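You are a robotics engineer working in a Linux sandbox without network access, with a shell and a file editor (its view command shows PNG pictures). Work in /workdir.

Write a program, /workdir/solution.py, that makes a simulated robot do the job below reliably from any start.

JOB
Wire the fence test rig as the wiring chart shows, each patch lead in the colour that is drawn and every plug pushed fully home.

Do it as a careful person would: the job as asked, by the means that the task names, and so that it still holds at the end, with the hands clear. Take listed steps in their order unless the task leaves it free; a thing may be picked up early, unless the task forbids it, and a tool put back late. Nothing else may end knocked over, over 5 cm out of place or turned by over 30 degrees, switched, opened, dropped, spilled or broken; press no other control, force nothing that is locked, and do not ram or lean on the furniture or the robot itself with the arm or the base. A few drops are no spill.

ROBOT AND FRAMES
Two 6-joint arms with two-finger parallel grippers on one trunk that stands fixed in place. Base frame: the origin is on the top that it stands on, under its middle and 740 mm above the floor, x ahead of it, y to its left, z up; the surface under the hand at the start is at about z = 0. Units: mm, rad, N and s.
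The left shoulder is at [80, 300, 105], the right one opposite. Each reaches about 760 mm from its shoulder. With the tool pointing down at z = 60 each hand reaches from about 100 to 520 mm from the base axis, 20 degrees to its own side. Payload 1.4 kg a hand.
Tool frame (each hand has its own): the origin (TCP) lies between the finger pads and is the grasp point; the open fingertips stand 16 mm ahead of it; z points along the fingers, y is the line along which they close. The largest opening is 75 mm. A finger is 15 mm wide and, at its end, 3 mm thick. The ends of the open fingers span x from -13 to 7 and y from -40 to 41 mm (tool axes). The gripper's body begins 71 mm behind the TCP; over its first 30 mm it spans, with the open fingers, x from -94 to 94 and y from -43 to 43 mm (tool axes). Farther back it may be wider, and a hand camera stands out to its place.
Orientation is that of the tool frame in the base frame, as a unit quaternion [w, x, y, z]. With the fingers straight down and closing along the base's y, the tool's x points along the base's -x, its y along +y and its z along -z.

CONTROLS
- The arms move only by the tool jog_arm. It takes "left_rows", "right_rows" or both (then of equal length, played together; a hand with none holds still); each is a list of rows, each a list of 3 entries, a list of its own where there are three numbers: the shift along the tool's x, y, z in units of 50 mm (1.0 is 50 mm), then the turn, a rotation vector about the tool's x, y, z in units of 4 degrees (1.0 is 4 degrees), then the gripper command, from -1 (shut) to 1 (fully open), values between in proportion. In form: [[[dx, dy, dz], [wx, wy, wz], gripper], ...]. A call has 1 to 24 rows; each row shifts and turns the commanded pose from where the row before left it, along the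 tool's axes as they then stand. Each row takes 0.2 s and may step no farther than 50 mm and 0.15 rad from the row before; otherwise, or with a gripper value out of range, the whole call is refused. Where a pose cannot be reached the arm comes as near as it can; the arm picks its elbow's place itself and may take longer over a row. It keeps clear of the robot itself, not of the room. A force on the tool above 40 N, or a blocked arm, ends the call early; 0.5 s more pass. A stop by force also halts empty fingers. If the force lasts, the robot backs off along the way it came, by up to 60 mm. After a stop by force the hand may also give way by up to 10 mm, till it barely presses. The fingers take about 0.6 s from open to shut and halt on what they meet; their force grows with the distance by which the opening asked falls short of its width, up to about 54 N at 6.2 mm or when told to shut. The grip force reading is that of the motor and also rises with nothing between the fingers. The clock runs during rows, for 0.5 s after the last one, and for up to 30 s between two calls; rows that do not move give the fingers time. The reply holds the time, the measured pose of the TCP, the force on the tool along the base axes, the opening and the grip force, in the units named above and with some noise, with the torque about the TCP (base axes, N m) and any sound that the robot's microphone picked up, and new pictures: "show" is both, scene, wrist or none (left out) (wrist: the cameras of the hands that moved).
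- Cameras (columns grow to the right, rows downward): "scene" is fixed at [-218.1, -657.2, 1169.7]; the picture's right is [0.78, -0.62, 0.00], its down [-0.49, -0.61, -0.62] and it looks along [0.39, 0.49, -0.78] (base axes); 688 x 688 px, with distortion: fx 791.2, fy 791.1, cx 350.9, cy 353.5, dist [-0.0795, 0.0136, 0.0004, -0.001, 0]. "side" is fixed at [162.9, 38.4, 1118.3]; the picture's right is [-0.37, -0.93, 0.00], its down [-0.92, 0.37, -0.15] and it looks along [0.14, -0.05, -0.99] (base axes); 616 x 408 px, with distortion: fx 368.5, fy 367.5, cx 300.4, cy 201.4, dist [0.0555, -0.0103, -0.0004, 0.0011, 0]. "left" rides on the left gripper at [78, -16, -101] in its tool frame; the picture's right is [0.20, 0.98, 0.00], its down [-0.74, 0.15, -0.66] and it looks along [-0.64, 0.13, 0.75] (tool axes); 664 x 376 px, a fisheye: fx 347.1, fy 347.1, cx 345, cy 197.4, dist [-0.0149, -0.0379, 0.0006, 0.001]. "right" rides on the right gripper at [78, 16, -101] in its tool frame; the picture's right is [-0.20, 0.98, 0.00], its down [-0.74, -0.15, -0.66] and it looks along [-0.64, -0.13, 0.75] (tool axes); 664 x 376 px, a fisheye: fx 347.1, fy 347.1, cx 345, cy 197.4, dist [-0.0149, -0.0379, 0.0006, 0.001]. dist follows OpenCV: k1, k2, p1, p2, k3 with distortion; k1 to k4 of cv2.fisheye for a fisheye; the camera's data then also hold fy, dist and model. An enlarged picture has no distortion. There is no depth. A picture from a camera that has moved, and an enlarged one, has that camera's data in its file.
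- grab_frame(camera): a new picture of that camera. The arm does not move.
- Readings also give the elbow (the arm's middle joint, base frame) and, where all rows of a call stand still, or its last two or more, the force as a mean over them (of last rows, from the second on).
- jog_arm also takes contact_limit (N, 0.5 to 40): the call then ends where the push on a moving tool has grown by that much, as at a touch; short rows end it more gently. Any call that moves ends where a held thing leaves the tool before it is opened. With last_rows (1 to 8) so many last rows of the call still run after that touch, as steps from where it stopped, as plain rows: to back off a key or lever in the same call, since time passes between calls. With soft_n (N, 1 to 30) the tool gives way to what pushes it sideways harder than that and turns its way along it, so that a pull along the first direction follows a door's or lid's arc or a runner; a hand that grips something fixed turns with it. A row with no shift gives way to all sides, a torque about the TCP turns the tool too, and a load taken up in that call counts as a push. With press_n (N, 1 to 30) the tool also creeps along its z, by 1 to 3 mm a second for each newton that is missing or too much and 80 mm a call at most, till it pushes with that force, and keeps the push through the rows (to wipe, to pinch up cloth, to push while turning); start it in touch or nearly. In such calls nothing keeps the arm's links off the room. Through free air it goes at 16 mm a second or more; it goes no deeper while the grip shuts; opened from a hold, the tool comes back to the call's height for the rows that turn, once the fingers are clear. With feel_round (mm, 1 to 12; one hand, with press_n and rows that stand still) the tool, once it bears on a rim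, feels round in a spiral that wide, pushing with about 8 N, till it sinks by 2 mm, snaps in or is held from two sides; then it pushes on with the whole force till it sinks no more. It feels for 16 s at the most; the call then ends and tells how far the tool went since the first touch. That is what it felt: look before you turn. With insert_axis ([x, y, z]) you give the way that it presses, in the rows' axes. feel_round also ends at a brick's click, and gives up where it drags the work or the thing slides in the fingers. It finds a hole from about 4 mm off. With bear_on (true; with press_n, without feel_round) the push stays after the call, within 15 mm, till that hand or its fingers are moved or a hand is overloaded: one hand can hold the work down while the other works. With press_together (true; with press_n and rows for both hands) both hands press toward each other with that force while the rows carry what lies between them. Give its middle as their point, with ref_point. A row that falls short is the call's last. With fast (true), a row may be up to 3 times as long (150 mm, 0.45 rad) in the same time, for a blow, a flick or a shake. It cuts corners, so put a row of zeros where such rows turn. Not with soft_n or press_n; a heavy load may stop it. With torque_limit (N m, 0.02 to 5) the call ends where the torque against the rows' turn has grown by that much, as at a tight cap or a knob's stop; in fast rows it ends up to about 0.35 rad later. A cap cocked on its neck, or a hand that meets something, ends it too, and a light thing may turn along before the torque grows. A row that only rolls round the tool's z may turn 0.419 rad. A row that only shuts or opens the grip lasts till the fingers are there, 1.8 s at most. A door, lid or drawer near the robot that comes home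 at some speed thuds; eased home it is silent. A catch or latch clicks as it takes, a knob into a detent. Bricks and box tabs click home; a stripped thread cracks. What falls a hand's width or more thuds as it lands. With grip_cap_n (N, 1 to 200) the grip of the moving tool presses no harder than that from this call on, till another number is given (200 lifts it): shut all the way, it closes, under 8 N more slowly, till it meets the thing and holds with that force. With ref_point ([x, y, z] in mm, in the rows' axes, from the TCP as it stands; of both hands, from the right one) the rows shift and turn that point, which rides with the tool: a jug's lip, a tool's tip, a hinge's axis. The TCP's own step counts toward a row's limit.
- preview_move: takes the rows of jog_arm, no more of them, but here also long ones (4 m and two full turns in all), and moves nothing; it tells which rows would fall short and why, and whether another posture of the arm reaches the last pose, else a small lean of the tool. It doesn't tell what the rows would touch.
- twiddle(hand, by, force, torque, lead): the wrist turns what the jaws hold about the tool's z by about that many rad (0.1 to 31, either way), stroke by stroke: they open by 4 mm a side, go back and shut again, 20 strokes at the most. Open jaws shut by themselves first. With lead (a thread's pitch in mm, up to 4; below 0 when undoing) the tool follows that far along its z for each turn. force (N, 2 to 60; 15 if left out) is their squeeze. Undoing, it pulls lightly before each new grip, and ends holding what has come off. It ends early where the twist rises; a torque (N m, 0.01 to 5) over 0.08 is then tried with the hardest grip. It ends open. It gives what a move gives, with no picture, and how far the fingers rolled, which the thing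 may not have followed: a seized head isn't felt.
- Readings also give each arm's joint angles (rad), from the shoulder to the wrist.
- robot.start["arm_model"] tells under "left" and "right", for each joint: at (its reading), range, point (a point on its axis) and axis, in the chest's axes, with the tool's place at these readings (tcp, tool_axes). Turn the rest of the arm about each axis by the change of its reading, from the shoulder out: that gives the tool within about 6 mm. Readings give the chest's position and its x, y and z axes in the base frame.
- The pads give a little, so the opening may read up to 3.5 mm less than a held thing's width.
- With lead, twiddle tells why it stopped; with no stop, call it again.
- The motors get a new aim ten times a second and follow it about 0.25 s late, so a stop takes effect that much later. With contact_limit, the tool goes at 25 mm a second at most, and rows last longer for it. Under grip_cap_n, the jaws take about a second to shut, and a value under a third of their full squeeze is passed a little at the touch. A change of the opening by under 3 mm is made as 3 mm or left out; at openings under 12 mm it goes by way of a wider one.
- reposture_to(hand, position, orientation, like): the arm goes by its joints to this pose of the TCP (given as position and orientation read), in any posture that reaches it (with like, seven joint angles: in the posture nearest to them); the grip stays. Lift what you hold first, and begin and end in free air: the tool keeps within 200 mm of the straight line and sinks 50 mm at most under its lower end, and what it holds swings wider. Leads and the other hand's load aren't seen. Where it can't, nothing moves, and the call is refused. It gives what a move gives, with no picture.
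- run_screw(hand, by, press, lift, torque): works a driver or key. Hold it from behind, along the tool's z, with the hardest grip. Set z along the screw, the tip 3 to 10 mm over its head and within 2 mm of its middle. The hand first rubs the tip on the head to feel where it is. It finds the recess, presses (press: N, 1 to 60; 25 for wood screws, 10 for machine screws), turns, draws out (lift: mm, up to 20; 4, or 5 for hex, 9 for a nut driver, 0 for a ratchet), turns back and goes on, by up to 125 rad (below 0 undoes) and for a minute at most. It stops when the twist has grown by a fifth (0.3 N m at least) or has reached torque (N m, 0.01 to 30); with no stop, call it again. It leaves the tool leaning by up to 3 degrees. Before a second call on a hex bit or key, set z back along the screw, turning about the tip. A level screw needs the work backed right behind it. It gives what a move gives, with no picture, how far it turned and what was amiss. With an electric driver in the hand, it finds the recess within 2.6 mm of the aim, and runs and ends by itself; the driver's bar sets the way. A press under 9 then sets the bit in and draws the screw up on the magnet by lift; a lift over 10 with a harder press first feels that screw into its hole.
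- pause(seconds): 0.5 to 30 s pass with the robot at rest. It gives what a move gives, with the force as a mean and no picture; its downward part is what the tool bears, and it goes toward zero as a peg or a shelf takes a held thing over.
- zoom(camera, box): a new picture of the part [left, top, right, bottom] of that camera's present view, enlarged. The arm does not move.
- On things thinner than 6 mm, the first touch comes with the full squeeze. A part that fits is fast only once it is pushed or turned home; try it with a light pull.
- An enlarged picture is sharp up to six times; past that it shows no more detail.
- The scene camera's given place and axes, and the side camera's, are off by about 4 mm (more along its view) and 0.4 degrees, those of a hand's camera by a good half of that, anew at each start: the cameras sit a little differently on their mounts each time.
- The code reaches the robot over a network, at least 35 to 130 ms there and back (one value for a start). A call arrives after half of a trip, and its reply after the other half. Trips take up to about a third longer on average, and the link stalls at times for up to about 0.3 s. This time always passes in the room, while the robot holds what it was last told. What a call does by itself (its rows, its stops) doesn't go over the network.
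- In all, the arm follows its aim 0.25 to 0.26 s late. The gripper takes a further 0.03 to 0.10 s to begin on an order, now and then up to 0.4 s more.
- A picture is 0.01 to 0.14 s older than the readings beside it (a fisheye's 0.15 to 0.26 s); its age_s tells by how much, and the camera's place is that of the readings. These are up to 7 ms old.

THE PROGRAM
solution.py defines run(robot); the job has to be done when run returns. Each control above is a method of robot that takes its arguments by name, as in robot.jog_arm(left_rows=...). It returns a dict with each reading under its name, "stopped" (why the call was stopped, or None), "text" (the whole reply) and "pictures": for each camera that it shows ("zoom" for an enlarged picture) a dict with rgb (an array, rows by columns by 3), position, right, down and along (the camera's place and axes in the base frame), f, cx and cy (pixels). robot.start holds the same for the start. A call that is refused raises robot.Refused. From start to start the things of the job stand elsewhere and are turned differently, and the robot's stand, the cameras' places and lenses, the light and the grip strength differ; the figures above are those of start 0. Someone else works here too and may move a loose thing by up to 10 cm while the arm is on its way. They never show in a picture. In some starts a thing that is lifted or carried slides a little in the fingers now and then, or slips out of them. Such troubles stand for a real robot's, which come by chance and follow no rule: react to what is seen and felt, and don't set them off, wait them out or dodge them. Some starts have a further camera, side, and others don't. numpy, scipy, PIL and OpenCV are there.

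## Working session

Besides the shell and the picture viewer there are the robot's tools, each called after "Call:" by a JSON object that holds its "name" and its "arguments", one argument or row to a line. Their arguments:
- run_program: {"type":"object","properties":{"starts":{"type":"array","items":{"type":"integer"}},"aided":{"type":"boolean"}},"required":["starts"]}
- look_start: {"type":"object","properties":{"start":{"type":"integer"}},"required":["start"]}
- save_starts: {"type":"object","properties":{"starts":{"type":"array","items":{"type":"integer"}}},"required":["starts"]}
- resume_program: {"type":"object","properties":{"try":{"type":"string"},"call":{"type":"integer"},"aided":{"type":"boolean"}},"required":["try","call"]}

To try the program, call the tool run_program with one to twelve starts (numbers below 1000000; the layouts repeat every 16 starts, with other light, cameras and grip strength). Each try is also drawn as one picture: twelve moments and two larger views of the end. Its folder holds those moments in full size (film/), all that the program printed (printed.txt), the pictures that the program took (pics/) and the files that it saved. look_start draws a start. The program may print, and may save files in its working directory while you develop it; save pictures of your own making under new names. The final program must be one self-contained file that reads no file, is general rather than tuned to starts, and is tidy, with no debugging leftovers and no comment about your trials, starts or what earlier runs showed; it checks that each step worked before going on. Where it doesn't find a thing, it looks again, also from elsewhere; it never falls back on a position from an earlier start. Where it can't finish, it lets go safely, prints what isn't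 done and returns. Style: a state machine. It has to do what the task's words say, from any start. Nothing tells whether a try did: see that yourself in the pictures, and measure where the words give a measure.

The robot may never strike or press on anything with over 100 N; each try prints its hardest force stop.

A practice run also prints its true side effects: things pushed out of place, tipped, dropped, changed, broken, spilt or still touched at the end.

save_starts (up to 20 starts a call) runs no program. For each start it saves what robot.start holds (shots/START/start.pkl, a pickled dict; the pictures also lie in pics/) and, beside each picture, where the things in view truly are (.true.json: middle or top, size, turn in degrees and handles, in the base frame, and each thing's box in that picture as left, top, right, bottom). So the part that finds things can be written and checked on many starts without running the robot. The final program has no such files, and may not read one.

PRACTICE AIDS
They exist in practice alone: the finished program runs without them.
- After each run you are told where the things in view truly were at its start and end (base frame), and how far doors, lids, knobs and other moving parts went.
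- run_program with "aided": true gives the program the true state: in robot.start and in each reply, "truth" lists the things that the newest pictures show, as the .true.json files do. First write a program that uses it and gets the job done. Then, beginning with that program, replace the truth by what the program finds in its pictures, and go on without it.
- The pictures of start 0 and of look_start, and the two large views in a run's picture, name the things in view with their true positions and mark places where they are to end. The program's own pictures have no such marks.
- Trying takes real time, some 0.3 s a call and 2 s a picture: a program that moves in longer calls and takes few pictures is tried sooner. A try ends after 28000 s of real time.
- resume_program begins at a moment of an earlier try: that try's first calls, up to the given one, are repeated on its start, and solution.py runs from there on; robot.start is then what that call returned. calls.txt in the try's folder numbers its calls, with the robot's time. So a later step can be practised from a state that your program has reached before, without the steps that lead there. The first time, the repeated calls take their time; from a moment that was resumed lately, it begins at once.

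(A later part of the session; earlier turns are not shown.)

```bash
cd /workdir; cat src/m7_plan.py
```

```text
# ---------------------------------------------------------------- poses and ways for a hand with a plug

PLUGGING_TILT = math.radians(40.)  # of the fingers, so that the hand stays clear of the boxes
HANGING_TILT, HANGING_HEIGHT = math.radians(100.), 460.  # of a hand from which a whole lead hangs
PICK_OPENING, DROP_OPENING, HOVER = 27., 40., 27.
SEATED = 15.  # depth of the pin in a socket
LONGEST_SPAN = 280.  # between a lead's plugs; beyond it one drags the other far


@dataclasses.dataclass(frozen=True)
class Grip:
    """How a lying plug is taken: the fingers lean toward its pin or, if backward, toward its cable."""
    hand: str
    tilt: float = PLUGGING_TILT
    backward: bool = False

    def heading(self, plug):
        return plug.heading + math.pi * self.backward

    def pose(self, plug, lift=0.8):
        """Tool pose round the plug, with the fingertips that far above its underside."""
        rot = tool_axes(self.heading(plug), self.tilt)
        position = plug.position - level(self.heading(plug)) * (3. + 8. * self.tilt / PLUGGING_TILT)
        position[2] += lift - REST_HEIGHT - (rot @ FINGERTIP)[2]
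        return position, rot


GRIPS = [Grip(hand, tilt, backward)
         for backward in (False, True) for tilt in (PLUGGING_TILT, 0.35, 0.) for hand in HANDS]


@dataclasses.dataclass
class Move:
    """Takes one end of a lead to a socket, or to a spot on the bench.

    With a flight, the whole lead is hoisted by that end and laid down again as `landing`.
    With a piece, it is that piece of its cable that is drawn to the spot.
    """
    lead: Lead
    end: int
    grip: Grip
    socket: str = None
    spot: Plug = None
    flight: list = None
    landing: Lead = None
    piece: Plug = None

    @property
    def plug(self):
        return self.lead.ends[self.end]


def holding_pose(held, position, heading):
    """Tool pose that holds a plug level, with its middle at a position."""
    pin = held.axes[:, 0]
    up = unit(np.cross(pin, [0., 1., 0.]))
    up *= -np.sign(up[2])
    rot = turn(UP * heading) @ np.array([pin, np.cross(up, pin), up])
    return position - rot @ held.position, rot


def plugging_pose(held, rig, hole, offset):
    """Tool pose with the held pin's tip at an offset (rig axes) from a hole."""
    return holding_pose(held, hole + rig.axes @ (np.array(offset, float) - [PIN_END, 0., 0.]), rig.heading)


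def unfolding(grip, lead, end, top, swing):
    """Places of the hand as it opens a lead's U like a book and then draws it up over the point `top`."""
    start, flat = grip.pose(lead.ends[end])[0], np.array([1., 1., 0.])
    outline = lead.outline
    fold = (outline[np.linalg.norm(outline - start, axis=1).argmax()] - start) * flat * swing
    return [start + 22 * UP, start + 0.16 * fold + 85 * UP, start + 0.45 * fold + 165 * UP,
            0.8 * (start + 0.72 * fold) * flat + 0.2 * top * flat + 240 * UP,
            0.4 * (start + 0.9 * fold) * flat + 0.6 * top * flat + 340 * UP,
            top * flat + 410 * UP, top * flat + HANGING_HEIGHT * UP]


def flight(cell, grip, places, heading):
    """Joint positions, one a row, through these places from the bench upward; None if there is no room.

    The hand starts with that heading; as it rises it turns away from its shoulder and tips the plug up.
    """
    shoulder, path = cell.calibration.chains[grip.hand].points[0], []
    q = cell.reach(grip.hand, places[0], tool_axes(heading, grip.tilt), 14., 0.)
    for place in eased(places, 30.) if q is not None else []:
        outward = math.atan2(place[1] - shoulder[1], place[0] - shoulder[0])
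        rot = tool_axes(heading + np.interp(place[2], (60., 300.), (0., wrap(outward - heading))),
                        np.interp(place[2], (40., 380.), (grip.tilt, HANGING_TILT)))
        q = cell.follow(grip.hand, q, place, rot, min(15., place[2] / 8 - 2.))
        if q is None:
            return None
        path.append(q)
    return path or None


def eased(places, pace):
    """Points along a line through these places, with the steps growing to that pace and shrinking again."""
    lengths = np.r_[0., np.cumsum(np.linalg.norm(np.diff(places, axis=0), axis=1))]
    shares = np.linspace(0., 1., math.ceil(1.7 * lengths[-1] / pace) + 4)
    shares = shares - 0.8 * np.sin(2 * math.pi * shares) / (2 * math.pi)
    return np.stack([np.interp(shares * lengths[-1], lengths, column) for column in np.transpose(places)], 1)


def arch(rig, wire):
    """Roughly where the cable of a finished wire will lie."""
    left, right = SOCKETS[wire[0]][0], SOCKETS[wire[1]][0]
    angles = np.linspace(0., math.pi, 41)
    across = (left + right) / 2 - (right - left) / 2 * np.cos(angles)
    depth = np.interp(right - left, (79., 147., 222.), (188., 170., 142.))
    return rig.to_base(np.stack([-depth * np.abs(np.sin(angles)) ** 0.6, -across, 0 * across], 1))


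# ---------------------------------------------------------------- choosing the next move

def cramp(gap):
    """The cost of laying a lead that close to something, counted in moves."""
    return (np.maximum(55. - gap, 0.) / 22.) ** 3


class Planner:
    """Chooses the next move, so that no cable is ever laid over a loose lead or lifted by one.

    A lead is wired only when it lies on top, near its sockets, and nothing else lies where its cable
    will sweep. Leads that are in the way are first hoisted and laid aside, the topmost first.
    """
    PATIENCE = 7  # leads laid aside in a row before the rules are waived

    def __init__(self, cell, bench, visibility):
        self.cell, self.bench, self.visibility = cell, bench, visibility
        self.setbacks, self.laid, self.graspable = [], [], {}

    @property
    def rig(self):
        return self.cell.calibration.rig

    def troubles(self, plug):
        """How often an attempt on the plug that lies here has failed."""
        return sum(np.linalg.norm(place - plug.position) < 18 for place in self.setbacks)

    @property
    def finished(self):
        return [wire for wire in CHART if set(wire[:2]) <= set(self.cell.filled)]

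    def snag(self, points):
        """The cost of a plug that comes to lie at these points, if that is on or under a finished wire."""
        cables = np.vstack([arch(self.rig, wire) for wire in self.finished] + [np.full(3, 1e4)])
        return 3. * np.exp(-(cKDTree(cables[:, :2]).query(points[..., :2])[0] / 30.) ** 2)

    def hemming(self, wire):
        """The cost of the open wires that will have finished ones before both their sockets, once this one is done."""
        done, cost = self.finished + [wire], 0.
        for other in [other for other in CHART if other not in done]:
            before = [{each for each in done if SOCKETS[each[0]][0] < SOCKETS[name][0] < SOCKETS[each[1]][0]}
                      for name in other[:2]]
            cost += 0.8 if before[0] & before[1] else 4. * all(before)
        return cost

    def assign(self, leads):
        """The wire for each lead: the one it has begun, else the least way from where it lies."""
        wires = {}
        for colour in COLOURS:
            free = [wire for wire in CHART if wire[2] == colour and not set(wire) & set(self.cell.filled)]
            fresh = [lead for lead in leads if lead.colour == colour and len(lead.loose) == 2]
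            wires.update(zip(fresh, min(itertools.permutations(free, len(fresh)), key=lambda order: sum(
                abs(self.rig.along(end.position) - SOCKETS[name][0]) ** 1.3
                for lead, wire in zip(fresh, order) for end, name in zip(lead.ends, wire)))))
        for lead in leads:
            if len(lead.loose) == 1:
                wires[lead] = next(wire for wire in CHART if lead.ends[1 - lead.loose[0]] in wire)
        return wires

    def hindrance(self, plug):
        """The cost of what lies across a plug or where the fingers have to go, and of earlier failures."""
        sides = [self.bench.clutter(plug.around(np.arange(-22, 19, 2), (side * 14, side * 16))) for side in (-1, 1)]
        top = plug.around(np.arange(-12, 11, 1), (-1.5, 0, 1.5))
        across = max(self.bench.value(colour, top).reshape(-1, 3).mean(1).max()
                     for colour in COLOURS if colour != plug.colour)
        return (2. * np.clip(2 * across - 0.7, 0, 1) + 0.5 * min(side.max() for side in sides) ** 2
                + 0.5 * sum(side.mean() for side in sides) + 0.7 * self.troubles(plug))

    def covers(self, lead, leads):
        """Where other cables lie over this lead: {that lead, or None for a wired one: points}."""
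        found, newest = {}, any(np.linalg.norm(lead.outline - place, axis=1).min() < 12 for place in self.laid)
        if lead.path is not None:
            points = np.linspace(lead.path[:-1], lead.path[1:], 5, endpoint=False).reshape(-1, 2)
            own = self.bench.value(lead.colour, points)
            for colour in COLOURS:
                hidden = points[self.bench.value(colour, points) > np.maximum(own + 0.15, 0.5)]
                for other in [other for other in leads if other.colour == colour and other is not lead]:
                    tree = cKDTree(other.outline[:, :2])
                    if colour == lead.colour:
                        found[other] = points[tree.query(points)[0] < 3.]
                    else:
                        near = tree.query(hidden)[0] < 9.
                        found[other], hidden = hidden[near], hidden[~near]
                if len(hidden) > 1 and not newest and any(SOCKETS[name][1] == colour for name in self.cell.filled):
                    found[None] = hidden
        return {other: points for other, points in found.items() if len(points)}

    # -------- what the hands can do

    def can_grasp(self, grip, plug):
        key = (grip, len(self.cell.filled), *np.round(np.r_[plug.position, 100 * plug.heading]))
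        if key not in self.graspable:
            position, rot = grip.pose(plug)
            self.graspable[key] = all(self.cell.reach(grip.hand, place, rot, PICK_OPENING, 3.) is not None
                                      for place in (position, position + HOVER * UP))
        return self.graspable[key]

    def plugging(self, lead, end, socket):
        """The move that takes this end straight to a socket, or None."""
        plug, hole = lead.ends[end], self.rig.socket(socket)
        for grip in map(Grip, HANDS if plug.position[1] + hole[1] > 0 else HANDS[::-1]):
            held = plug.into(*grip.pose(plug))
            if self.can_grasp(grip, plug) and all(
                    self.cell.reach(grip.hand, *plugging_pose(held, self.rig, hole, (depth, 0, 0)), 14., 1.) is not None
                    for depth in (-12., SEATED)):
                return Move(lead, end, grip, socket)
        return None

    def aftermath(self, lead, end, wire):
        """The lead with that end plugged in, its other plug turned by the cable; None if it lies unfit for that."""
        way, rig, socket = 2 * end - 1, self.rig, wire[end]
        plug, other = lead.ends[end], lead.ends[1 - end]
        outward = way * (SOCKETS[socket][0] - rig.along(plug.position))
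        depths = [-rig.to_rig(each.position)[0] for each in (plug, other)]
        if (outward < -35 or way * (rig.along(plug.position) - rig.along(other.position)) < 12
                or way * (SOCKETS[socket][0] - rig.along(other.at(-RELIEF_END))) < 22
                or np.linalg.norm(end_point(rig, socket) - end_point(rig, other)) > LONGEST_SPAN
                or max(abs(wrap(each.heading - rig.heading)) for each in lead.ends) > 1.2):
            return None
        shove = np.clip(0.4 * (depths[0] - 50) - 0.22 * outward, 0., min(47., max(depths[1] - 45., 0.)))
        position = other.position + rig.axes @ [0.85 * shove, way * shove, 0.]
        heading = rig.heading + way * np.clip(0.005 * outward + 0.006 * (depths[0] - 45), 0., 1.2)
        if rig.to_rig(position)[0] > -75 and any(abs(SOCKETS[name][0] - rig.along(position)) < 50
                                                 for name in self.cell.filled):
            return None
        return Lead(lead.colour, [socket, Plug(lead.colour, position, turn(UP * heading))][::-way])

    def first_plugging(self, lead, end, wire):
        """The move that begins a wire with that end, if the other end can follow; or None."""
        after = self.aftermath(lead, end, wire)
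        self.cell.filled.append(wire[end])
        second = after and self.plugging(after, 1 - end, wire[1 - end])
        self.cell.filled.pop()
        return second and self.plugging(lead, end, wire[end])

    def spots(self, along, heading):
        """Places on the bench for a single plug, the clear ones near that distance along the rig first."""
        spots = []
        for depth, shift in itertools.product(range(55, 220, 12), range(-72, 73, 12)):
            spot = Plug('', self.rig.to_base([-depth, -along - shift, REST_HEIGHT]), turn(UP * heading))
            near = self.bench.clutter(spot.around(np.arange(-24, 31, 2), np.arange(-14, 15, 2))).mean()
            wide = self.bench.clutter(spot.around(np.arange(-45, 41, 3), np.arange(-27, 28, 3))).mean()
            before = min([99.] + [abs(along + shift - SOCKETS[name][0]) for name in self.cell.filled])
            spots.append((300 * near + 100 * wide + 0.15 * abs(shift) + 0.05 * abs(depth - 110)
                          + 30 * (before < 30 and depth < 110) + 20 * self.troubles(spot), spot))
        costs = [cost for cost, _ in spots] + 13 * self.snag(np.array([spot.position for _, spot in spots]))
        return [spots[k][1] for k in np.argsort(costs)]

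    def shifting(self, lead, end, socket):
        """The move that lays a begun lead's loose plug before its socket, turned as the cable wants; or None."""
        grips = [grip for grip in GRIPS if self.can_grasp(grip, lead.ends[end])]
        heading = self.rig.heading + 0.0035 * (SOCKETS[lead.ends[1 - end]][0] - SOCKETS[socket][0])
        for spot in self.spots(SOCKETS[socket][0], heading)[:60] if grips else []:
            for grip in grips:
                if self.can_grasp(grip, spot) and self.plugging(Lead(lead.colour, [spot]), 0, socket):
                    return Move(lead, end, grip, spot=spot)
        return None

    def tugging(self, lead, end):
        """The move that draws a plug that cannot be gripped back by its cable, or None."""
        plug, path = lead.ends[end], np.zeros((0, 2)) if lead.path is None else lead.path
        path = path[::-1] if len(path) and np.linalg.norm(path[0] - end_point(self.rig, plug)[:2]) > 15 else path
        for grip, k in itertools.product(GRIPS, range(7, min(30, len(path) - 1), 2)):
            ahead = path[k - 1] - path[k + 1]
            piece = Plug(lead.colour, np.r_[path[k], REST_HEIGHT], turn(UP * math.atan2(ahead[1], ahead[0])))
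            spot = Plug(lead.colour, piece.at(-35.) - 30 * self.rig.axes[:, 0], piece.axes)
            if (self.bench.clutter(piece.around(np.arange(-14, 11, 2), (-13, -10, -7, 7, 10, 13))).max() < 0.5
                    and not self.troubles(piece) and self.can_grasp(grip, piece) and self.can_grasp(grip, spot)):
                return Move(lead, end, grip, spot=spot, piece=piece)
        return None

    def hoists(self, lead, covers):
        """Ways to hoist a lead, the best first: (end, grip, flight up, place at the top)."""
        pinned = np.vstack(list(covers.values())).mean(0) if covers else None

        def cost(choice):
            end, grip = choice
            plug = lead.ends[end]
            near = 0. if pinned is None else -np.linalg.norm(plug.position[:2] - pinned) / 300
            return self.hindrance(plug) + near + 3 * (grip.tilt < PLUGGING_TILT) + 6 * grip.backward

        for end, grip in sorted(itertools.product(lead.loose, GRIPS), key=cost):
            top = self.clear_of_boxes(lead.ends[1 - end].at(-40.) if pinned is None else np.r_[pinned, 0.])
            foot = self.clear_of_boxes(lead.ends[1 - end].position)
            for swing in (1., 0.6, 0.2) if self.can_grasp(grip, lead.ends[end]) else ():
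                places = unfolding(grip, lead, end, swing * top + (1 - swing) * foot, swing)
                up = flight(self.cell, grip, places, grip.heading(lead.ends[end]))
                if up:
                    yield end, grip, up, places[-1]
                    break

    def clear_of_boxes(self, point, depth=110., beside=-110.):
        """The point, drawn back to that distance from the rig unless it lies beside the row of boxes."""
        if min(self.rig.along(point), SOCKETS['METER EARTH'][0] - self.rig.along(point)) < beside:
            return point
        return point - self.rig.axes[:, 0] * max(0., self.rig.to_rig(point)[0] + depth)

    def relaying(self, lead, hoist, landing):
        """The move that hoists a lead in that way and lays it down as `landing`, or None."""
        (end, grip, up, top), spot = hoist, landing.ends[hoist[0]]
        if not (self.can_grasp(grip, spot) and all(
                any(self.can_grasp(Grip(hand), plug) for hand in HANDS) for plug in landing.ends)):
            return None
        for swing in (1., 0.6, 0.2):
            places = unfolding(grip, landing, end, landing.ends[1 - end].at(39. * swing - 12.), swing)
            down = flight(self.cell, grip, places, grip.heading(spot))
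            if down:
                corners = [self.clear_of_boxes(place, 110., -1e4) for place in (top, places[-1])]
                across = self.carrying(grip, up[-1], [top] + corners + [places[-1]])
                return across and Move(lead, end, grip, spot=spot, flight=up + across + down[::-1], landing=landing)
        return None

    def carrying(self, grip, q, places):
        """Joint positions that carry a hanging lead through these places, or None."""
        shoulder, path = self.cell.calibration.chains[grip.hand].points[0], []
        for place in eased(places, 36.):
            rot = tool_axes(math.atan2(place[1] - shoulder[1], place[0] - shoulder[0]), HANGING_TILT)
            q = self.cell.follow(grip.hand, q, place, rot, 15.)
            if q is None:
                return None
            path.append(q)
        return path

    # -------- where a whole lead can be laid

    def sites(self, depths, alongs, headings):
        """Sites for a resting lead, with their outlines and the cost of fixed things and wired cables nearby."""
        grid = box_corners(depths, alongs, headings)
        middles, headings = self.rig.to_base(grid * [-1, -1, 0]), grid[:, 2] + self.rig.heading
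        outlines = middles[:, None] + LOOP @ Rotation.from_rotvec(headings[:, None] * UP).inv().as_matrix()
        local, plugs = self.rig.to_rig(outlines)[..., :2], LOOP[:, 0] > -30
        gaps = [np.minimum(local - BENCH[0], BENCH[1] - local).min(-1) - 25 * plugs,
                outlines[..., 0] - (Bench.FAR - Bench.SHAPE[0]) + 15.]
        gaps += [np.linalg.norm(np.maximum(np.maximum(low[:2] - local, local - high[:2]), 0), axis=-1) - 15 * plugs
                 for low, high in obstacles(self.cell.filled)]
        gaps += [np.linalg.norm(outlines[..., :2] - foot[:2], axis=-1) - 25 - 70 * plugs
                 for foot in [0 * UP] + [chain.points[0] for chain in self.cell.calibration.chains.values()]]
        costs = cramp(np.min(gaps, axis=(0, 2))) + 0.25 * grid[:, 2] ** 2
        ends = outlines[:, [1, -2]]
        seen = sample(self.visibility, (Bench.cell(ends) + 0.5) / Bench.COARSE - 0.5)
        costs += (0.7 * self.snag(ends) + 15. * np.maximum(0.4 - seen, 0.)).sum(1)
        return middles, headings, outlines, costs

    def laying_aside(self, lead, wires, covers, reserved):
        """The move that lays a lead out of everything's way and outside the reserved shape, or None."""
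        middles, headings, outlines, costs = self.sites(
            np.arange(-170., 331., 20.), np.arange(-180., 861., 20.), (-1.35, -0.9, -0.45, 0., 0.45, 0.9, 1.35))
        costs += cramp(beyond(outlines, reserved).min(1) + 5.)
        for other, wire in wires.items():
            if other is not lead:
                costs += cramp(cKDTree(other.outline[:, :2]).query(outlines[..., :2])[0].min(1))
                costs += np.clip(2. - beyond(outlines, arch(self.rig, wire)).min(1) / 30., 0., 1.)
        aside = np.linalg.norm(middles - self.berth(wires[lead]), axis=1)
        costs += np.clip(aside / 100. - 0.6, 0., 0.8) + aside / 1500.
        costs += 4. * (np.linalg.norm(middles - lead.ends[0].position / 2 - lead.ends[1].position / 2, axis=1) < 40)
        hoists = list(itertools.islice(self.hoists(lead, covers), 3))
        if not hoists:
            return self.tugging(lead, 0) or self.tugging(lead, 1)
        for index in np.argsort(costs)[:400]:
            for hoist in hoists if costs[index] < 9. else []:
                move = self.relaying(lead, hoist, resting(lead.colour, middles[index], headings[index]))
                if move:
                    return move
        return None

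    def berth(self, wire):
        """The best place for the plugs of a lead that is to be that wire."""
        return self.rig.to_base([-145., -(SOCKETS[wire[0]][0] + SOCKETS[wire[1]][0]) / 2, 0.])

    # -------- the choice

    def sweep(self, lead, end, wire):
        """Points round all that a lead's cable passes over as it is wired, that end first."""
        bulge = SOCKETS[wire[end]][0] + 32 * (2 * end - 1)
        return np.vstack([arch(self.rig, wire), lead.outline, self.rig.to_base([[-80, -bulge, 0], [-170, -bulge, 0]])])

    def in_way(self, lead, end, wire, landed, others):
        """Which of the other leads lie where this one will land or sweep, or under its finished cable."""
        points = np.vstack([other.outline for other in others] + [np.zeros((0, 3))])
        owners = [other for other in others for _ in other.outline]
        under, near = beyond(points, arch(self.rig, wire)), beyond(points, lead.outline)
        if len(lead.loose) == 1:
            return {owners[k] for k in np.flatnonzero(under < 4)}
        swept = (beyond(points, self.sweep(lead, end, wire)) < 8) & ((under < 45) | (near > 12))
        return {owners[k] for k in np.flatnonzero((under < 18) | swept | landed & (near < 30))}

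    def layouts(self, lead, wire):
        """Places near its sockets to which a lead could be moved: [(cost, how it would lie)]."""
        berth = self.berth(wire)
        middles, headings, _, costs = self.sites(
            np.arange(86., 255., 24.), self.rig.along(berth) + np.arange(-125., 126., 25.), (-0.4, 0., 0.4))
        costs += 0.3 + 0.2 * len(self.laid) + np.linalg.norm(middles - berth, axis=1) / 250.
        costs += sum(0.4 * (np.linalg.norm((middles - place)[:, :2], axis=1) < 50) for place in self.laid)
        return [(costs[k], resting(lead.colour, middles[k], headings[k]))
                for k in np.flatnonzero(costs < costs.min() + 3.5)]

    def plans(self, wires, covers):
        """Ways to finish one more wire, cheapest first: (lead, wire, how it lies then, first end, leads to move)."""
        fresh = [lead for lead in wires if len(lead.loose) == 2]
        options = [(0., lead, wire, lead) for lead, wire in wires.items() if lead not in fresh]
        for lead in fresh:
            options += [(cost, lead, wires[lead], layout) for cost, layout in self.layouts(lead, wires[lead])]
            options += [(0.3 * (wire != wires[lead]), lead, wire, lead) for wire in CHART if None not in covers[lead]
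                        and wire[2] == lead.colour and not set(wire) & set(self.cell.filled)]
        plans = []
        for (cost, lead, wire, layout), end in itertools.product(options, (0, 1)):
            after = self.aftermath(layout, end, wire) if lead in fresh else None
            if after is not None:
                span = np.linalg.norm(end_point(self.rig, wire[end]) - end_point(self.rig, layout.ends[1 - end]))
                if layout is not lead and span > LONGEST_SPAN - 22.:  # a lead never lands quite as planned
                    continue
                last = after.ends[1 - end]
                cost += self.hemming(wire) + self.snag(np.array([last.position, last.at(18.)])).max() + span / 2000
            elif lead.loose != [end]:
                continue
            movers = self.in_way(layout, end, wire, layout is not lead, [each for each in fresh if each is not lead])
            for _ in fresh:
                movers |= {top for each in movers | {lead} for top in covers[each] if top in fresh}
            if layout is not lead:
                plans.append((cost + len(movers | {lead}), lead, wire, layout, end, movers | {lead}))
            elif lead not in movers:
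                cost += self.hindrance(lead.ends[end])
                cost += 0.5 * self.hindrance(lead.ends[1 - end]) if lead in fresh else -20.
                plans.append((cost + len(movers), lead, wire, layout, end, movers))
        return [plan[1:] for plan in sorted(plans, key=lambda plan: plan[0])]

    def wiring(self, lead, end, wire):
        """The move that wires this end of a lead as it lies, or makes a begun lead's last plug fit for it."""
        if len(lead.loose) == 2:
            return self.first_plugging(lead, end, wire)
        socket = next(name for name in wire[:2] if name not in self.cell.filled)
        if self.troubles(lead.ends[end]) > 2:
            return self.tugging(lead, end) or self.shifting(lead, end, socket)
        return self.plugging(lead, end, socket) or self.shifting(lead, end, socket) or self.tugging(lead, end)

    def by_plan(self, wires, covers):
        """The first move of the best plan that can be carried out, or None."""
        hoists, stuck = {}, set()
        for lead, wire, layout, end, movers in self.plans(wires, covers):
            wiring = None if movers & stuck else self.wiring(layout, end, wire)
            if not wiring:
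                continue
            if not movers:
                return wiring
            if movers == {lead}:
                if lead not in hoists:
                    hoists[lead] = list(itertools.islice(self.hoists(lead, covers[lead]), 3))
                for move in filter(None, (self.relaying(lead, hoist, layout) for hoist in hoists[lead])):
                    return move
                if any(self.can_grasp(grip, layout.ends[k]) for k, grip, _, _ in hoists[lead]):
                    continue
            mover = min((each for each in wires if each in movers),
                        key=lambda each: (sum(map(len, covers[each].values())), each is lead))
            move = self.laying_aside(mover, wires, covers[mover], self.sweep(layout, end, wire))
            if move:
                return move
            stuck.add(mover)
        return None

    def by_force(self, wires, covers):
        """Any move that wires a lead as it lies, whatever is in its way; or None."""
        leads = sorted(wires, key=lambda lead: (len(lead.loose), len(covers[lead])))
        return next(filter(None, (self.wiring(lead, end, wires[lead]) for lead in leads for end in lead.loose)), None)

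    def choose(self, leads):
        """The best next move, or None."""
        wires, self.graspable = self.assign(leads), {}
        covers = {lead: self.covers(lead, leads) for lead in leads}
        first, second = (self.by_plan, self.by_force)[::1 if len(self.laid) < self.PATIENCE else -1]
        return first(wires, covers) or second(wires, covers)
```

```bash
cd /workdir; cat src/m2_rig.py src/m6_leads.py
```

```text
# ---------------------------------------------------------------- the rig

SOCKET_HEIGHT, DISC_RADIUS = 35., 8.9
SOCKETS = {  # name: (distance along the row from its left end, colour of the disc)
    'SOLAR +': (0., 'red'), 'SOLAR -': (34., 'black'),
    'BATTERY +': (110., 'red'), 'BATTERY -': (144., 'black'),
    'PV +': (222., 'red'), 'PV -': (256., 'black'), 'BAT +': (290., 'red'), 'BAT -': (324., 'black'),
    'OUT +': (358., 'red'), 'OUT -': (392., 'black'),
    'ENERGISER -': (471., 'black'), 'ENERGISER +': (505., 'red'),
    'ENERGISER EARTH': (539., 'green'), 'ENERGISER FENCE': (573., 'yellow'),
    'METER FENCE': (650., 'yellow'), 'METER EARTH': (684., 'green')}
CHART = [  # the wiring chart: left socket, right socket, colour of the lead
    ('SOLAR +', 'PV +', 'red'), ('SOLAR -', 'PV -', 'black'),
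    ('BATTERY +', 'BAT +', 'red'), ('BATTERY -', 'BAT -', 'black'),
    ('OUT +', 'ENERGISER +', 'red'), ('OUT -', 'ENERGISER -', 'black'),
    ('ENERGISER EARTH', 'METER EARTH', 'green'), ('ENERGISER FENCE', 'METER FENCE', 'yellow')]
BOXES = np.array([  # rig frame (x into the fronts, y to the left, z up): low corner, high corner
    [[0, -59, 0], [75, 25, 74]], [[0, -171, 0], [75, -83, 98]], [[0, -419, 0], [75, -195, 84]],
    [[0, -601, 0], [75, -443, 110]], [[0, -709, 0], [75, -625, 94]],
    [[40, -72, 60], [75, 38, 215]],  # the solar panel
    [[95, -720, 0], [200, 40, 500]]], float)  # the chart's board
BENCH = np.array([[-510., -915.], [280., 250.]])  # the part of the bench's top that is safe to use, likewise


class Rig:
    """Pose of the row of boxes: the origin lies on the bench under its leftmost socket."""

    def __init__(self, x, y, heading):
        self.origin, self.heading = np.array([x, y, 0.]), heading
        self.axes = turn(UP * heading)

    def to_base(self, points):
        return np.asarray(points, float) @ self.axes.T + self.origin

    def to_rig(self, points):
        return (np.asarray(points, float) - self.origin) @ self.axes

    def socket(self, name):
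        return self.to_base([0., -SOCKETS[name][0], SOCKET_HEIGHT])

    def along(self, point):
        """How far to the right of the leftmost socket a point lies."""
        return -self.to_rig(point)[..., 1]


def obstacles(filled):
    """The boxes and the plugs in those sockets, as low and high corners in the rig's frame."""
    plugs = [[[-38., -SOCKETS[name][0] - 7.5, SOCKET_HEIGHT - 7.5], [0., -SOCKETS[name][0] + 7.5, SOCKET_HEIGHT + 7.5]]
             for name in filled]
    return np.concatenate([BOXES, np.reshape(plugs, (-1, 2, 3))])


def colour_maps(rgb):
    """How red, green and yellow each pixel is: above 1 for the full colour, about 0 for grey."""
    r, g, b = np.moveaxis(rgb, -1, 0)
    total = r + g + b + 30.
    return {'red': (r - np.maximum(g, b) - 2 * np.maximum(g - b, 0)) / total / 0.2,
            'green': (g - np.maximum(r, b)) / total / 0.09,
            'yellow': (np.minimum(r, g) - b) / total / 0.2}


def controller_discs(origin, rays):
    """Where the controller's three evenly spaced red discs must lie to be seen along these rays."""
    points = rays * np.abs(np.linalg.svd((rays * [[1], [-2], [1]]).T)[2][-1])[:, None]
    return origin + points * (SOCKETS['OUT +'][0] - SOCKETS['PV +'][0]) / np.linalg.norm(points[2] - points[0])


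def find_controller(view):
    """The controller's three red discs, known by their blue surround and level row: [(name, pixel)]."""
    red, discs = colour_maps(view.rgb)['red'], []
    blue = (view.rgb[..., 2] - view.rgb[..., 0]) / (view.rgb.sum(-1) + 30.) > 0.12
    _, _, stats, middles = cv2.connectedComponentsWithStats((red > 0.35).astype(np.uint8))
    around = np.array([[math.cos(a), math.sin(a)] for a in np.linspace(0, 2 * math.pi, 16, endpoint=False)])
    for (_, _, width, height, area), middle in zip(stats[1:], middles[1:]):
        if (area > max(15, 0.45 * width * height) and max(width, height) < 2.5 * min(width, height)
                and sample(blue.astype(np.float32), middle + around * [width, height] * 0.8).mean() > 0.7):
            discs.append(middle)
    for pixels in itertools.combinations(sorted(discs, key=lambda pixel: -pixel[0]), 3):
        a, b, c = controller_discs(view.origin, view.local_rays(pixels) @ view.axes.T)
        if np.linalg.norm((a + c) / 2 - b) < 3 and abs(b[2] - SOCKET_HEIGHT) < 110 and unit(a - c)[1] > 0.85:
            return list(zip(('PV +', 'BAT +', 'OUT +'), pixels))
    return []


def face_pixels(view, rig, flat):
    """Pixels of points (y, z of the rig) on the boxes' fronts."""
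    return view.pixels(rig.to_base(np.concatenate([np.zeros(flat.shape[:-1] + (1,)), flat], -1)))


def locate_disc(view, rig, name, reach):
    """Pixel of an empty socket's middle, within reach of where it is expected, by its symmetry; or None."""
    middle, step = np.array([-SOCKETS[name][0], SOCKET_HEIGHT]), 0.25
    line = np.arange(-reach - 14, reach + 14.01, step)
    patch = blur(sample(view.rgb, face_pixels(view, rig, middle + np.stack(np.meshgrid(line, line), -1))), 1.5)
    angles = np.linspace(0, 2 * math.pi, 24, endpoint=False)
    polar = np.arange(0.8, 11.7, 0.7)[:, None, None] * np.stack([np.cos(angles), np.sin(angles)], 1)

    def rings(shifts):
        return sample(patch, (shifts[..., None, None, :] + polar - line[0]) / step)

    def roundness(values):
        values = values - values.mean((-3, -2), keepdims=True)
        return (values.mean(-2) ** 2).mean((-2, -1)) / ((values ** 2).mean((-3, -2, -1)) + 2.)

    grid = np.arange(-reach, reach + 0.01, 1.)
    shifts = np.stack(np.meshgrid(grid, grid), -1).reshape(-1, 2)
    shift = shifts[roundness(rings(shifts)).argmax()]
    for _ in range(4):
        values = rings(shift + np.array([[0, 0], [step, 0], [-step, 0], [0, step], [0, -step]]))
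        odd = values - np.roll(values, 12, 2)
        odd = (odd - odd.mean(1, keepdims=True)).reshape(5, -1)
        slope = np.stack([odd[1] - odd[2], odd[3] - odd[4]], 1) / (2 * step)
        shift = shift - np.clip(np.linalg.solve(slope.T @ slope + np.eye(2), slope.T @ odd[0]), -0.7, 0.7)
    values = rings(shift)
    tints = {colour: tint.mean() for colour, tint in colour_maps(values[5:9]).items()}
    seen = max(tints, key=tints.get) if max(tints.values()) > 0.3 else 'black'
    if roundness(values) < 0.72 or seen != SOCKETS[name][1]:
        return None
    return face_pixels(view, rig, middle + shift)


def measure_sockets(view, rig, reach, filled=()):
    """The empty sockets that show whole and large enough: [(name, pixel)]."""
    found, hidden = [], view.hidden_by_hand().astype(np.float32)
    for name in SOCKETS:
        ray = rig.socket(name) - view.origin
        grain = np.linalg.norm(ray) / view.focal[0] / max(unit(ray) @ rig.axes[:, 0], 0.01)
        outline = view.pixels(rig.socket(name) + box_corners((0,), (-9, 0, 9), (-9, 0, 9)) @ rig.axes.T)
        if name not in filled and grain < 2.2 and sample(hidden, outline, 1.).max() == 0:
            found.append((name, locate_disc(view, rig, name, reach)))
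    return [(name, pixel) for name, pixel in found if pixel is not None]


def rim_points(view, rig, name, shift, reach, hidden):
    """Edge points between a socket's disc and its white outline, on spokes from the presumed middle.

    Returns each spoke's direction (y, z of the rig) and how far outside the nominal radius the edge lies.
    """
    angles = np.linspace(0, 2 * math.pi, 60, endpoint=False)
    spokes = np.stack([np.cos(angles), np.sin(angles)], 1)
    middle = np.array([-SOCKETS[name][0], SOCKET_HEIGHT]) + shift
    grain = np.linalg.norm(rig.socket(name) - view.origin) / view.focal[0]
    step = max(0.06, grain / 3)
    radii = np.arange(-reach - 3 * step, reach + 3.01 * step, step)
    flat = middle + spokes[:, None] * (DISC_RADIUS + radii)[None, :, None]
    pixels = face_pixels(view, rig, flat)
    white = sample(view.rgb.min(-1), pixels)
    free = sample(hidden.astype(np.float32), pixels, 1.).max(1) == 0
    slope = cv2.GaussianBlur(np.gradient(white, axis=1), (5, 1), 1.)
    best = slope[:, 2:-2].argmax(1) + 2
    rows = np.arange(len(best))
    before, peak, after = slope[rows, best - 1], slope[rows, best], slope[rows, best + 1]
    offset = radii[best] + step * 0.5 * (before - after) / np.minimum(before - 2 * peak + after, -1e-6)
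    good = free & (peak >= before) & (peak >= after) & (peak * max(grain, 0.2) / step > 4.)
    return spokes[good], offset[good]


def fit_rim(spokes, offsets, tolerance):
    """Robust shift of a circle (and slight change of its radius) from edge offsets; also the inlier mask."""
    design = np.c_[spokes, np.ones(len(spokes))]
    damping = np.diag([1e-3, 1e-3, 30.])
    picks = np.random.default_rng(0).integers(len(spokes), size=(80, 3))
    trials = np.linalg.solve(design[picks].transpose(0, 2, 1) @ design[picks] + damping,
                             design[picks].transpose(0, 2, 1) @ offsets[picks][..., None])[..., 0]
    solution = trials[(np.abs(trials @ design.T - offsets) < tolerance).sum(1).argmax()]
    for _ in range(3):
        inliers = np.abs(design @ solution - offsets) < tolerance
        solution = np.linalg.solve(design[inliers].T @ design[inliers] + damping, design[inliers].T @ offsets[inliers])
    return solution, inliers


def find_fingertip(views, side):
    """An open finger's outer corner, dark in all these views: its tool-frame place and camera ray; or None."""
    step, corner = 0.2, FINGERTIP + [0., side * (views[0].opening / 2 + 1.9), 0.]
    out, ahead = np.meshgrid(np.arange(-16, 16, step), np.arange(-26, 12, step))
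    plane = corner + np.stack([0 * out, side * out, ahead], -1)
    patches = [np.log(sample(view.rgb.max(-1), view.pixels(view.tcp + plane @ view.tool.T)) + 20.) for view in views]
    patch = blur(np.max(patches, 0).astype(np.float32), 1.2)
    outline = np.array([(0.19 * back, -back, 1., 0.19) for back in np.linspace(1., 13., 16)]
                       + [(across, -0.2, 0., 1.) for across in np.linspace(-1.7, -0.6, 8)])
    shifts = box_corners(np.arange(-9, 9, step), np.arange(-10, 10, step))[:, None]
    outside, inside = [sample(patch, (shifts + outline[:, :2] + way * outline[:, 2:] + [16, 26]) / step)
                       for way in (0.4, -0.4)]
    contrast = np.tanh((outside - inside) / 0.6).mean(1)
    if contrast.max() < 0.4:
        return None
    view, shift = views[0], shifts[contrast.argmax(), 0]
    return corner, unit(view.tcp + view.tool @ (corner + [0., side * shift[0], shift[1]]) - view.origin) @ view.axes


class Calibration:
    """Estimates the errors of the arms' kinematics, the cameras' mounts and the rig's pose.

    Per arm: 6 joint zeros, 3 sags, the camera's shift and turn in the tool frame, the hand's length.
    Last come the rig's x, y and heading.
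    """
    ARM = 16
    SPREAD = np.array(([0.035] * 6 + [0.004] * 3 + [2.2] * 3 + [0.003] * 3 + [4.]) * 2 + [100., 100., 0.03])
    PLAY = np.array([0.0022, 0.0014, 0.001, 0.0024, 0.0018, 0.0024])  # of each joint, from view to view

    def __init__(self, start):
        self.chains = {hand: Chain(start, hand) for hand in HANDS}
        self.mounts = {}
        for hand in HANDS:
            picture, rot = start['pictures'][hand], orientation(start, hand)
            axes = np.array([picture['right'], picture['down'], picture['along']], float).T
            self.mounts[hand] = (rot.T @ (np.array(picture['position']) - start[hand + '_position']),
                                 Rotation.from_matrix(rot.T @ axes).as_matrix())
        self.values, self.prior = np.zeros_like(self.SPREAD), np.zeros_like(self.SPREAD)
        self.sightings, self.fingertips, self.rig = {}, [], None

    def _part(self, hand):
        return slice(self.ARM * HANDS.index(hand), self.ARM * (HANDS.index(hand) + 1))

    def _levers(self, hand, q):
        """Gravity's lever about the three pitch joints, of order 1."""
        tcp, _, axes, points = self.chains[hand].links(q)
        weights = np.array([0.3 * points[2] + 0.5 * points[3] + 0.2 * tcp, 0.7 * points[3] + 0.3 * tcp,
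                            0.5 * points[5] + 0.5 * tcp]) - points[1:4]
        return (weights[:, 0] * axes[1:4, 1] - weights[:, 1] * axes[1:4, 0]) / [250., 250., 100.]

    def error(self, hand, q):
        """True minus read joint angles."""
        values = self.values[self._part(hand)]
        return values[:6] + np.r_[0., values[6:9] * self._levers(hand, q), 0., 0.]

    def links(self, hand, q):
        """True TCP, tool axes, joint axes and points on them, at these readings."""
        tcp, tool, axes, points = self.chains[hand].links(q + self.error(hand, q))
        return tcp + tool[:, 2] * self.values[self._part(hand)][15], tool, axes, points

    def tool_pose(self, hand, q):
        return self.links(hand, q)[:2]

    def joints_for(self, hand, position, rot, guess):
        """Readings at which the tool truly has that pose, and their margin to the joints' limits."""
        true, margin = self.chains[hand].solve(position - rot[:, 2] * self.values[self._part(hand)][15], rot, guess)
        read = true - self.error(hand, true)
        return read, min(margin, self.chains[hand].margin(read))

    def mount(self, hand):
        values, (origin, axes) = self.values[self._part(hand)], self.mounts[hand]
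        return origin + values[9:12], turn(values[12:15]) @ axes

    def place(self, view, play=0.):
        """Gives a view its true pose."""
        origin, axes = self.mount(view.hand)
        view.tcp, view.tool = self.tool_pose(view.hand, view.joints + play)
        view.origin, view.axes = view.tcp + view.tool @ origin, view.tool @ axes
        return view

    @staticmethod
    def _sighting(view, sockets):
        return [name for name, _ in sockets], view.local_rays([pixel for _, pixel in sockets])

    def note(self, view, sockets):
        if sockets:
            self.sightings[view] = self._sighting(view, sockets)

    def guess_rig(self):
        """First pose of the rig, from the sightings of the controller."""
        middle = np.mean([controller_discs(view.origin, rays @ view.axes.T)[1]
                          for view, (_, rays) in self.sightings.items()], 0)
        self.values[-3:] = self.prior[-3:] = [middle[0], middle[1] + SOCKETS['BAT +'][0], 0.]
        self.rig = Rig(*self.values[-3:])

    @staticmethod
    def _ray_terms(origin, axes, points, rays):
        """Angular residuals of measured rays, and their change per shift and turn of the camera."""
        offsets = points - origin
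        distance, rays = np.linalg.norm(offsets, axis=1), rays @ axes.T
        first = unit(np.cross(rays, axes[:, 1]))
        across = np.stack([first, np.cross(rays, first)], 1)
        residual = np.einsum('nij,nj->ni', across, unit(offsets)).ravel()
        slope = np.concatenate([-across / distance[:, None, None], np.cross(across, rays[:, None])], 2)
        return residual, slope.reshape(-1, 6)

    def _view_terms(self, view, names, rays):
        self.place(view)
        points = np.array([self.rig.socket(name) for name in names])
        residual, slope = self._ray_terms(view.origin, view.axes, points, rays)
        _, _, axes, pivots = self.links(view.hand, view.joints)
        joints = slope @ np.vstack([np.cross(axes, view.origin - pivots).T, axes.T])
        shifts, jac = slope[:, :3] @ view.tool, np.zeros((len(residual), len(self.values)))
        jac[:, self._part(view.hand)] = np.c_[joints, joints[:, 1:4] * self._levers(view.hand, view.joints),
                                              shifts, slope[:, 3:] @ view.tool, shifts[:, 2]]
        swing = np.repeat(np.cross(UP, points - self.rig.origin), 2, 0)
        jac[:, -3:] = -np.c_[slope[:, :2], (slope[:, :3] * swing).sum(1)]
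        return residual, jac, joints * self.PLAY

    @staticmethod
    def _weight(view, residual, scatter, noise):
        """Weight matrix of a view's residuals: the joints' play is shared, and strays count less."""
        variance, shared = np.full(len(residual), (noise / view.focal[0]) ** 2 + 1e-4 ** 2), scatter @ scatter.T
        own = (variance * np.linalg.solve(shared * 400 + np.diag(variance), residual)).reshape(-1, 2)
        weight = np.linalg.inv(shared + np.diag(variance + np.repeat((own ** 2).sum(1), 2) / 2))
        return weight / max(1., residual @ weight @ residual / (3. * len(residual)))

    def refine(self, view, sockets):
        """Takes the joints' play out of one view's pose, by the sockets that it shows."""
        if len(sockets) > 1:
            residual, _, scatter = self._view_terms(view, *self._sighting(view, sockets))
            play = self.PLAY * (scatter.T @ self._weight(view, residual, scatter, 0.3) @ residual)
            self.place(view, -play)

    def solve(self, noise=0.15, rounds=6):
        """Robust least squares over all sightings (noise in pixels). Returns their median misfit in rad."""
        for _ in range(rounds):
            normal = np.diag(self.SPREAD ** -2.)
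            gradient, misfits = normal @ (self.values - self.prior), []
            for view, (names, rays) in self.sightings.items():
                residual, jac, scatter = self._view_terms(view, names, rays)
                weight = self._weight(view, residual, scatter, noise)
                normal, gradient = normal + jac.T @ weight @ jac, gradient + jac.T @ weight @ residual
                misfits += list(np.linalg.norm(residual.reshape(-1, 2), axis=1))
            for hand, corner, ray in self.fingertips:
                residual, slope = self._ray_terms(*self.mount(hand), corner[None], ray[None])
                jac = np.zeros((2, len(self.values)))
                jac[:, self._part(hand)][:, 9:15] = slope / 0.001
                normal, gradient = normal + jac.T @ jac, gradient + jac.T @ residual / 0.001
            self.values -= np.linalg.solve(normal, gradient)
            self.rig = Rig(*self.values[-3:])
        for view in self.sightings:
            self.place(view)
        return float(np.median(misfits))


def orientation(reply, hand):
    w, x, y, z = reply[hand + '_orientation']
    return Rotation.from_quat([x, y, z, w]).as_matrix()


def read_joints(reply, hand, chain):
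    """The joint readings, refined by the finer reading of the TCP's position."""
    q = np.array(reply[hand + '_joint angles'], float)[Chain.MOVING]
    jac = chain.jacobian(q)[:3]
    gap = np.array(reply[hand + '_position']) - chain.pose(q)[0]
    return q + jac.T @ np.linalg.solve(jac @ jac.T + 1e4 * np.eye(3), gap)


# ---------------------------------------------------------------- pairing the plugs

@dataclasses.dataclass(eq=False)
class Lead:
    """Each end is a loose Plug or a socket's name; the cable turns anticlockwise from the first to the second."""
    colour: str
    ends: list
    path: np.ndarray = None

    @property
    def loose(self):
        return [k for k, end in enumerate(self.ends) if isinstance(end, Plug)]

    @property
    def outline(self):
        """Points along the cable and the loose plugs."""
        parts = [self.ends[k].around(np.arange(-RELIEF_END, PIN_END + 1, 5), (-3, 3)) for k in self.loose]
        if self.path is None:
            return np.vstack(parts + [self.ends[k].around(np.arange(-150, -25, 5), (0,)) for k in self.loose])
        return np.vstack(parts + [np.c_[self.path, np.zeros(len(self.path))]])


HALF_LOOP = np.array([  # half of a lead at rest, from its pin's tip on; measured from between the two plugs
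    (28, 25), (0, 25), (-25, 26), (-55, 28), (-85, 31), (-115, 34), (-145, 32), (-170, 22), (-183, 7)], float)
LOOP = np.c_[np.vstack([HALF_LOOP, HALF_LOOP[::-1] * [1, -1]]), np.full(2 * len(HALF_LOOP), REST_HEIGHT)]


def resting(colour, middle, heading):
    """A lead that lies as its cable wants to: a U with the plugs side by side."""
    axes = turn(UP * heading)
    points = middle * [1, 1, 0] + LOOP @ axes.T
    return Lead(colour, [Plug(colour, points[k], axes) for k in (1, -2)], points[2:-2, :2])


def end_point(rig, end):
    """Where the cable leaves a loose plug, or the plug in a socket."""
    return end.at(-RELIEF_END) if isinstance(end, Plug) else rig.socket(end) - 35 * rig.axes[:, 0]


def pairings(bench, colour, plugs, known, all_seen):
    """Ways to join two ends by a cable, as (cost, Lead): by tracing it, or as they were joined before."""
    rig, options = bench.calibration.rig, []
    begun = [(wire[:2], wire[k]) for wire in CHART for k in (0, 1)
             if wire[2] == colour and wire[k] in bench.filled and wire[1 - k] not in bench.filled]

    def as_before(ends):
        moved = [sum(((a.position - b.position) ** 2).sum() for a, b in pairs if isinstance(a, Plug))
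                 for pairs in (list(zip(ends, lead.ends)) for lead in known)
                 if all(isinstance(b, Plug) if isinstance(a, Plug) else a == b for a, b in pairs)]
        return 6. + min(moved, default=1e5) / 15. ** 2

    for index, plug in enumerate(plugs):
        others = plugs[index + 1:]
        goals = [(end_point(rig, other), other.heading, 1.) for other in others]
        goals += [(end_point(rig, name) + 12 * rig.axes[:, 0], rig.heading, 4.) for _, name in begun]
        traces = bench.trace(colour, end_point(rig, plug), plug.heading + math.pi, goals) if goals else []
        for other, trace in zip(others, traces):
            cost, path = trace or (99., None)
            if cost < 40:
                steps = np.diff(path, axis=0)
                clockwise = wrap(np.diff(np.arctan2(steps[:, 1], steps[:, 0]))).sum() < 0
            else:
                clockwise, path = (other.position - plug.position) @ (plug.axes + other.axes)[:, 1] > 0, None
            ends = [other, plug] if clockwise else [plug, other]
            options.append((min(cost, as_before(ends), as_before(ends[::-1])), Lead(colour, ends, path)))
        for (names, name), trace in zip(begun, traces[len(others):]):
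            cost, path = trace or (99., None)
            within = np.linalg.norm(end_point(rig, plug) - end_point(rig, name)) < CABLE_LENGTH + 10
            ends = [each if each == name else plug for each in names]
            options.append((min(cost, as_before(ends), 18. + cost / 50 if within and all_seen else 99.),
                            Lead(colour, ends, path if cost < 40 else None)))
    return options


def find_leads(bench, colour, known):
    """The leads of one colour that still have a loose end."""
    wires = [wire for wire in CHART if wire[2] == colour]
    missing = sum(name not in bench.filled for wire in wires for name in wire[:2])
    untouched = sum(not set(wire) & set(bench.filled) for wire in wires)
    plugs = sorted(bench.plugs(colour), key=lambda plug: -plug.score)[:missing + 2] if missing else []
    options = pairings(bench, colour, plugs, [lead for lead in known if lead.colour == colour], len(plugs) == missing)
    options = [(22. - cost - 10 * sum(max(0., 1.1 - lead.ends[k].score) for k in lead.loose), lead)
               for cost, lead in options]

    def best(rest, room):
        if not rest:
            return 0., []
        gain, lead = rest[0]
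        left = room - (len(lead.loose) == 2)
        more, leads = best([option for option in rest[1:] if not set(option[1].ends) & set(lead.ends)], left)
        return max((gain + more if left >= 0 else -1., [lead] + leads), best(rest[1:], room), key=lambda way: way[0])

    leads = best([option for option in options if option[0] > 0], untouched)[1]
    spare = [plug for plug in plugs if not any(plug in lead.ends for lead in leads)]
    counts = [len(lead.loose) for lead in leads]
    if (sum(counts) == missing - 2 and counts.count(2) < untouched
            and (len(spare) == 2 or len(spare) > 2 and spare[1].score > spare[2].score + 0.15)):
        leads += [lead for _, lead in options if set(lead.ends) == set(spare[:2])]  # the last two belong together
    return leads
```

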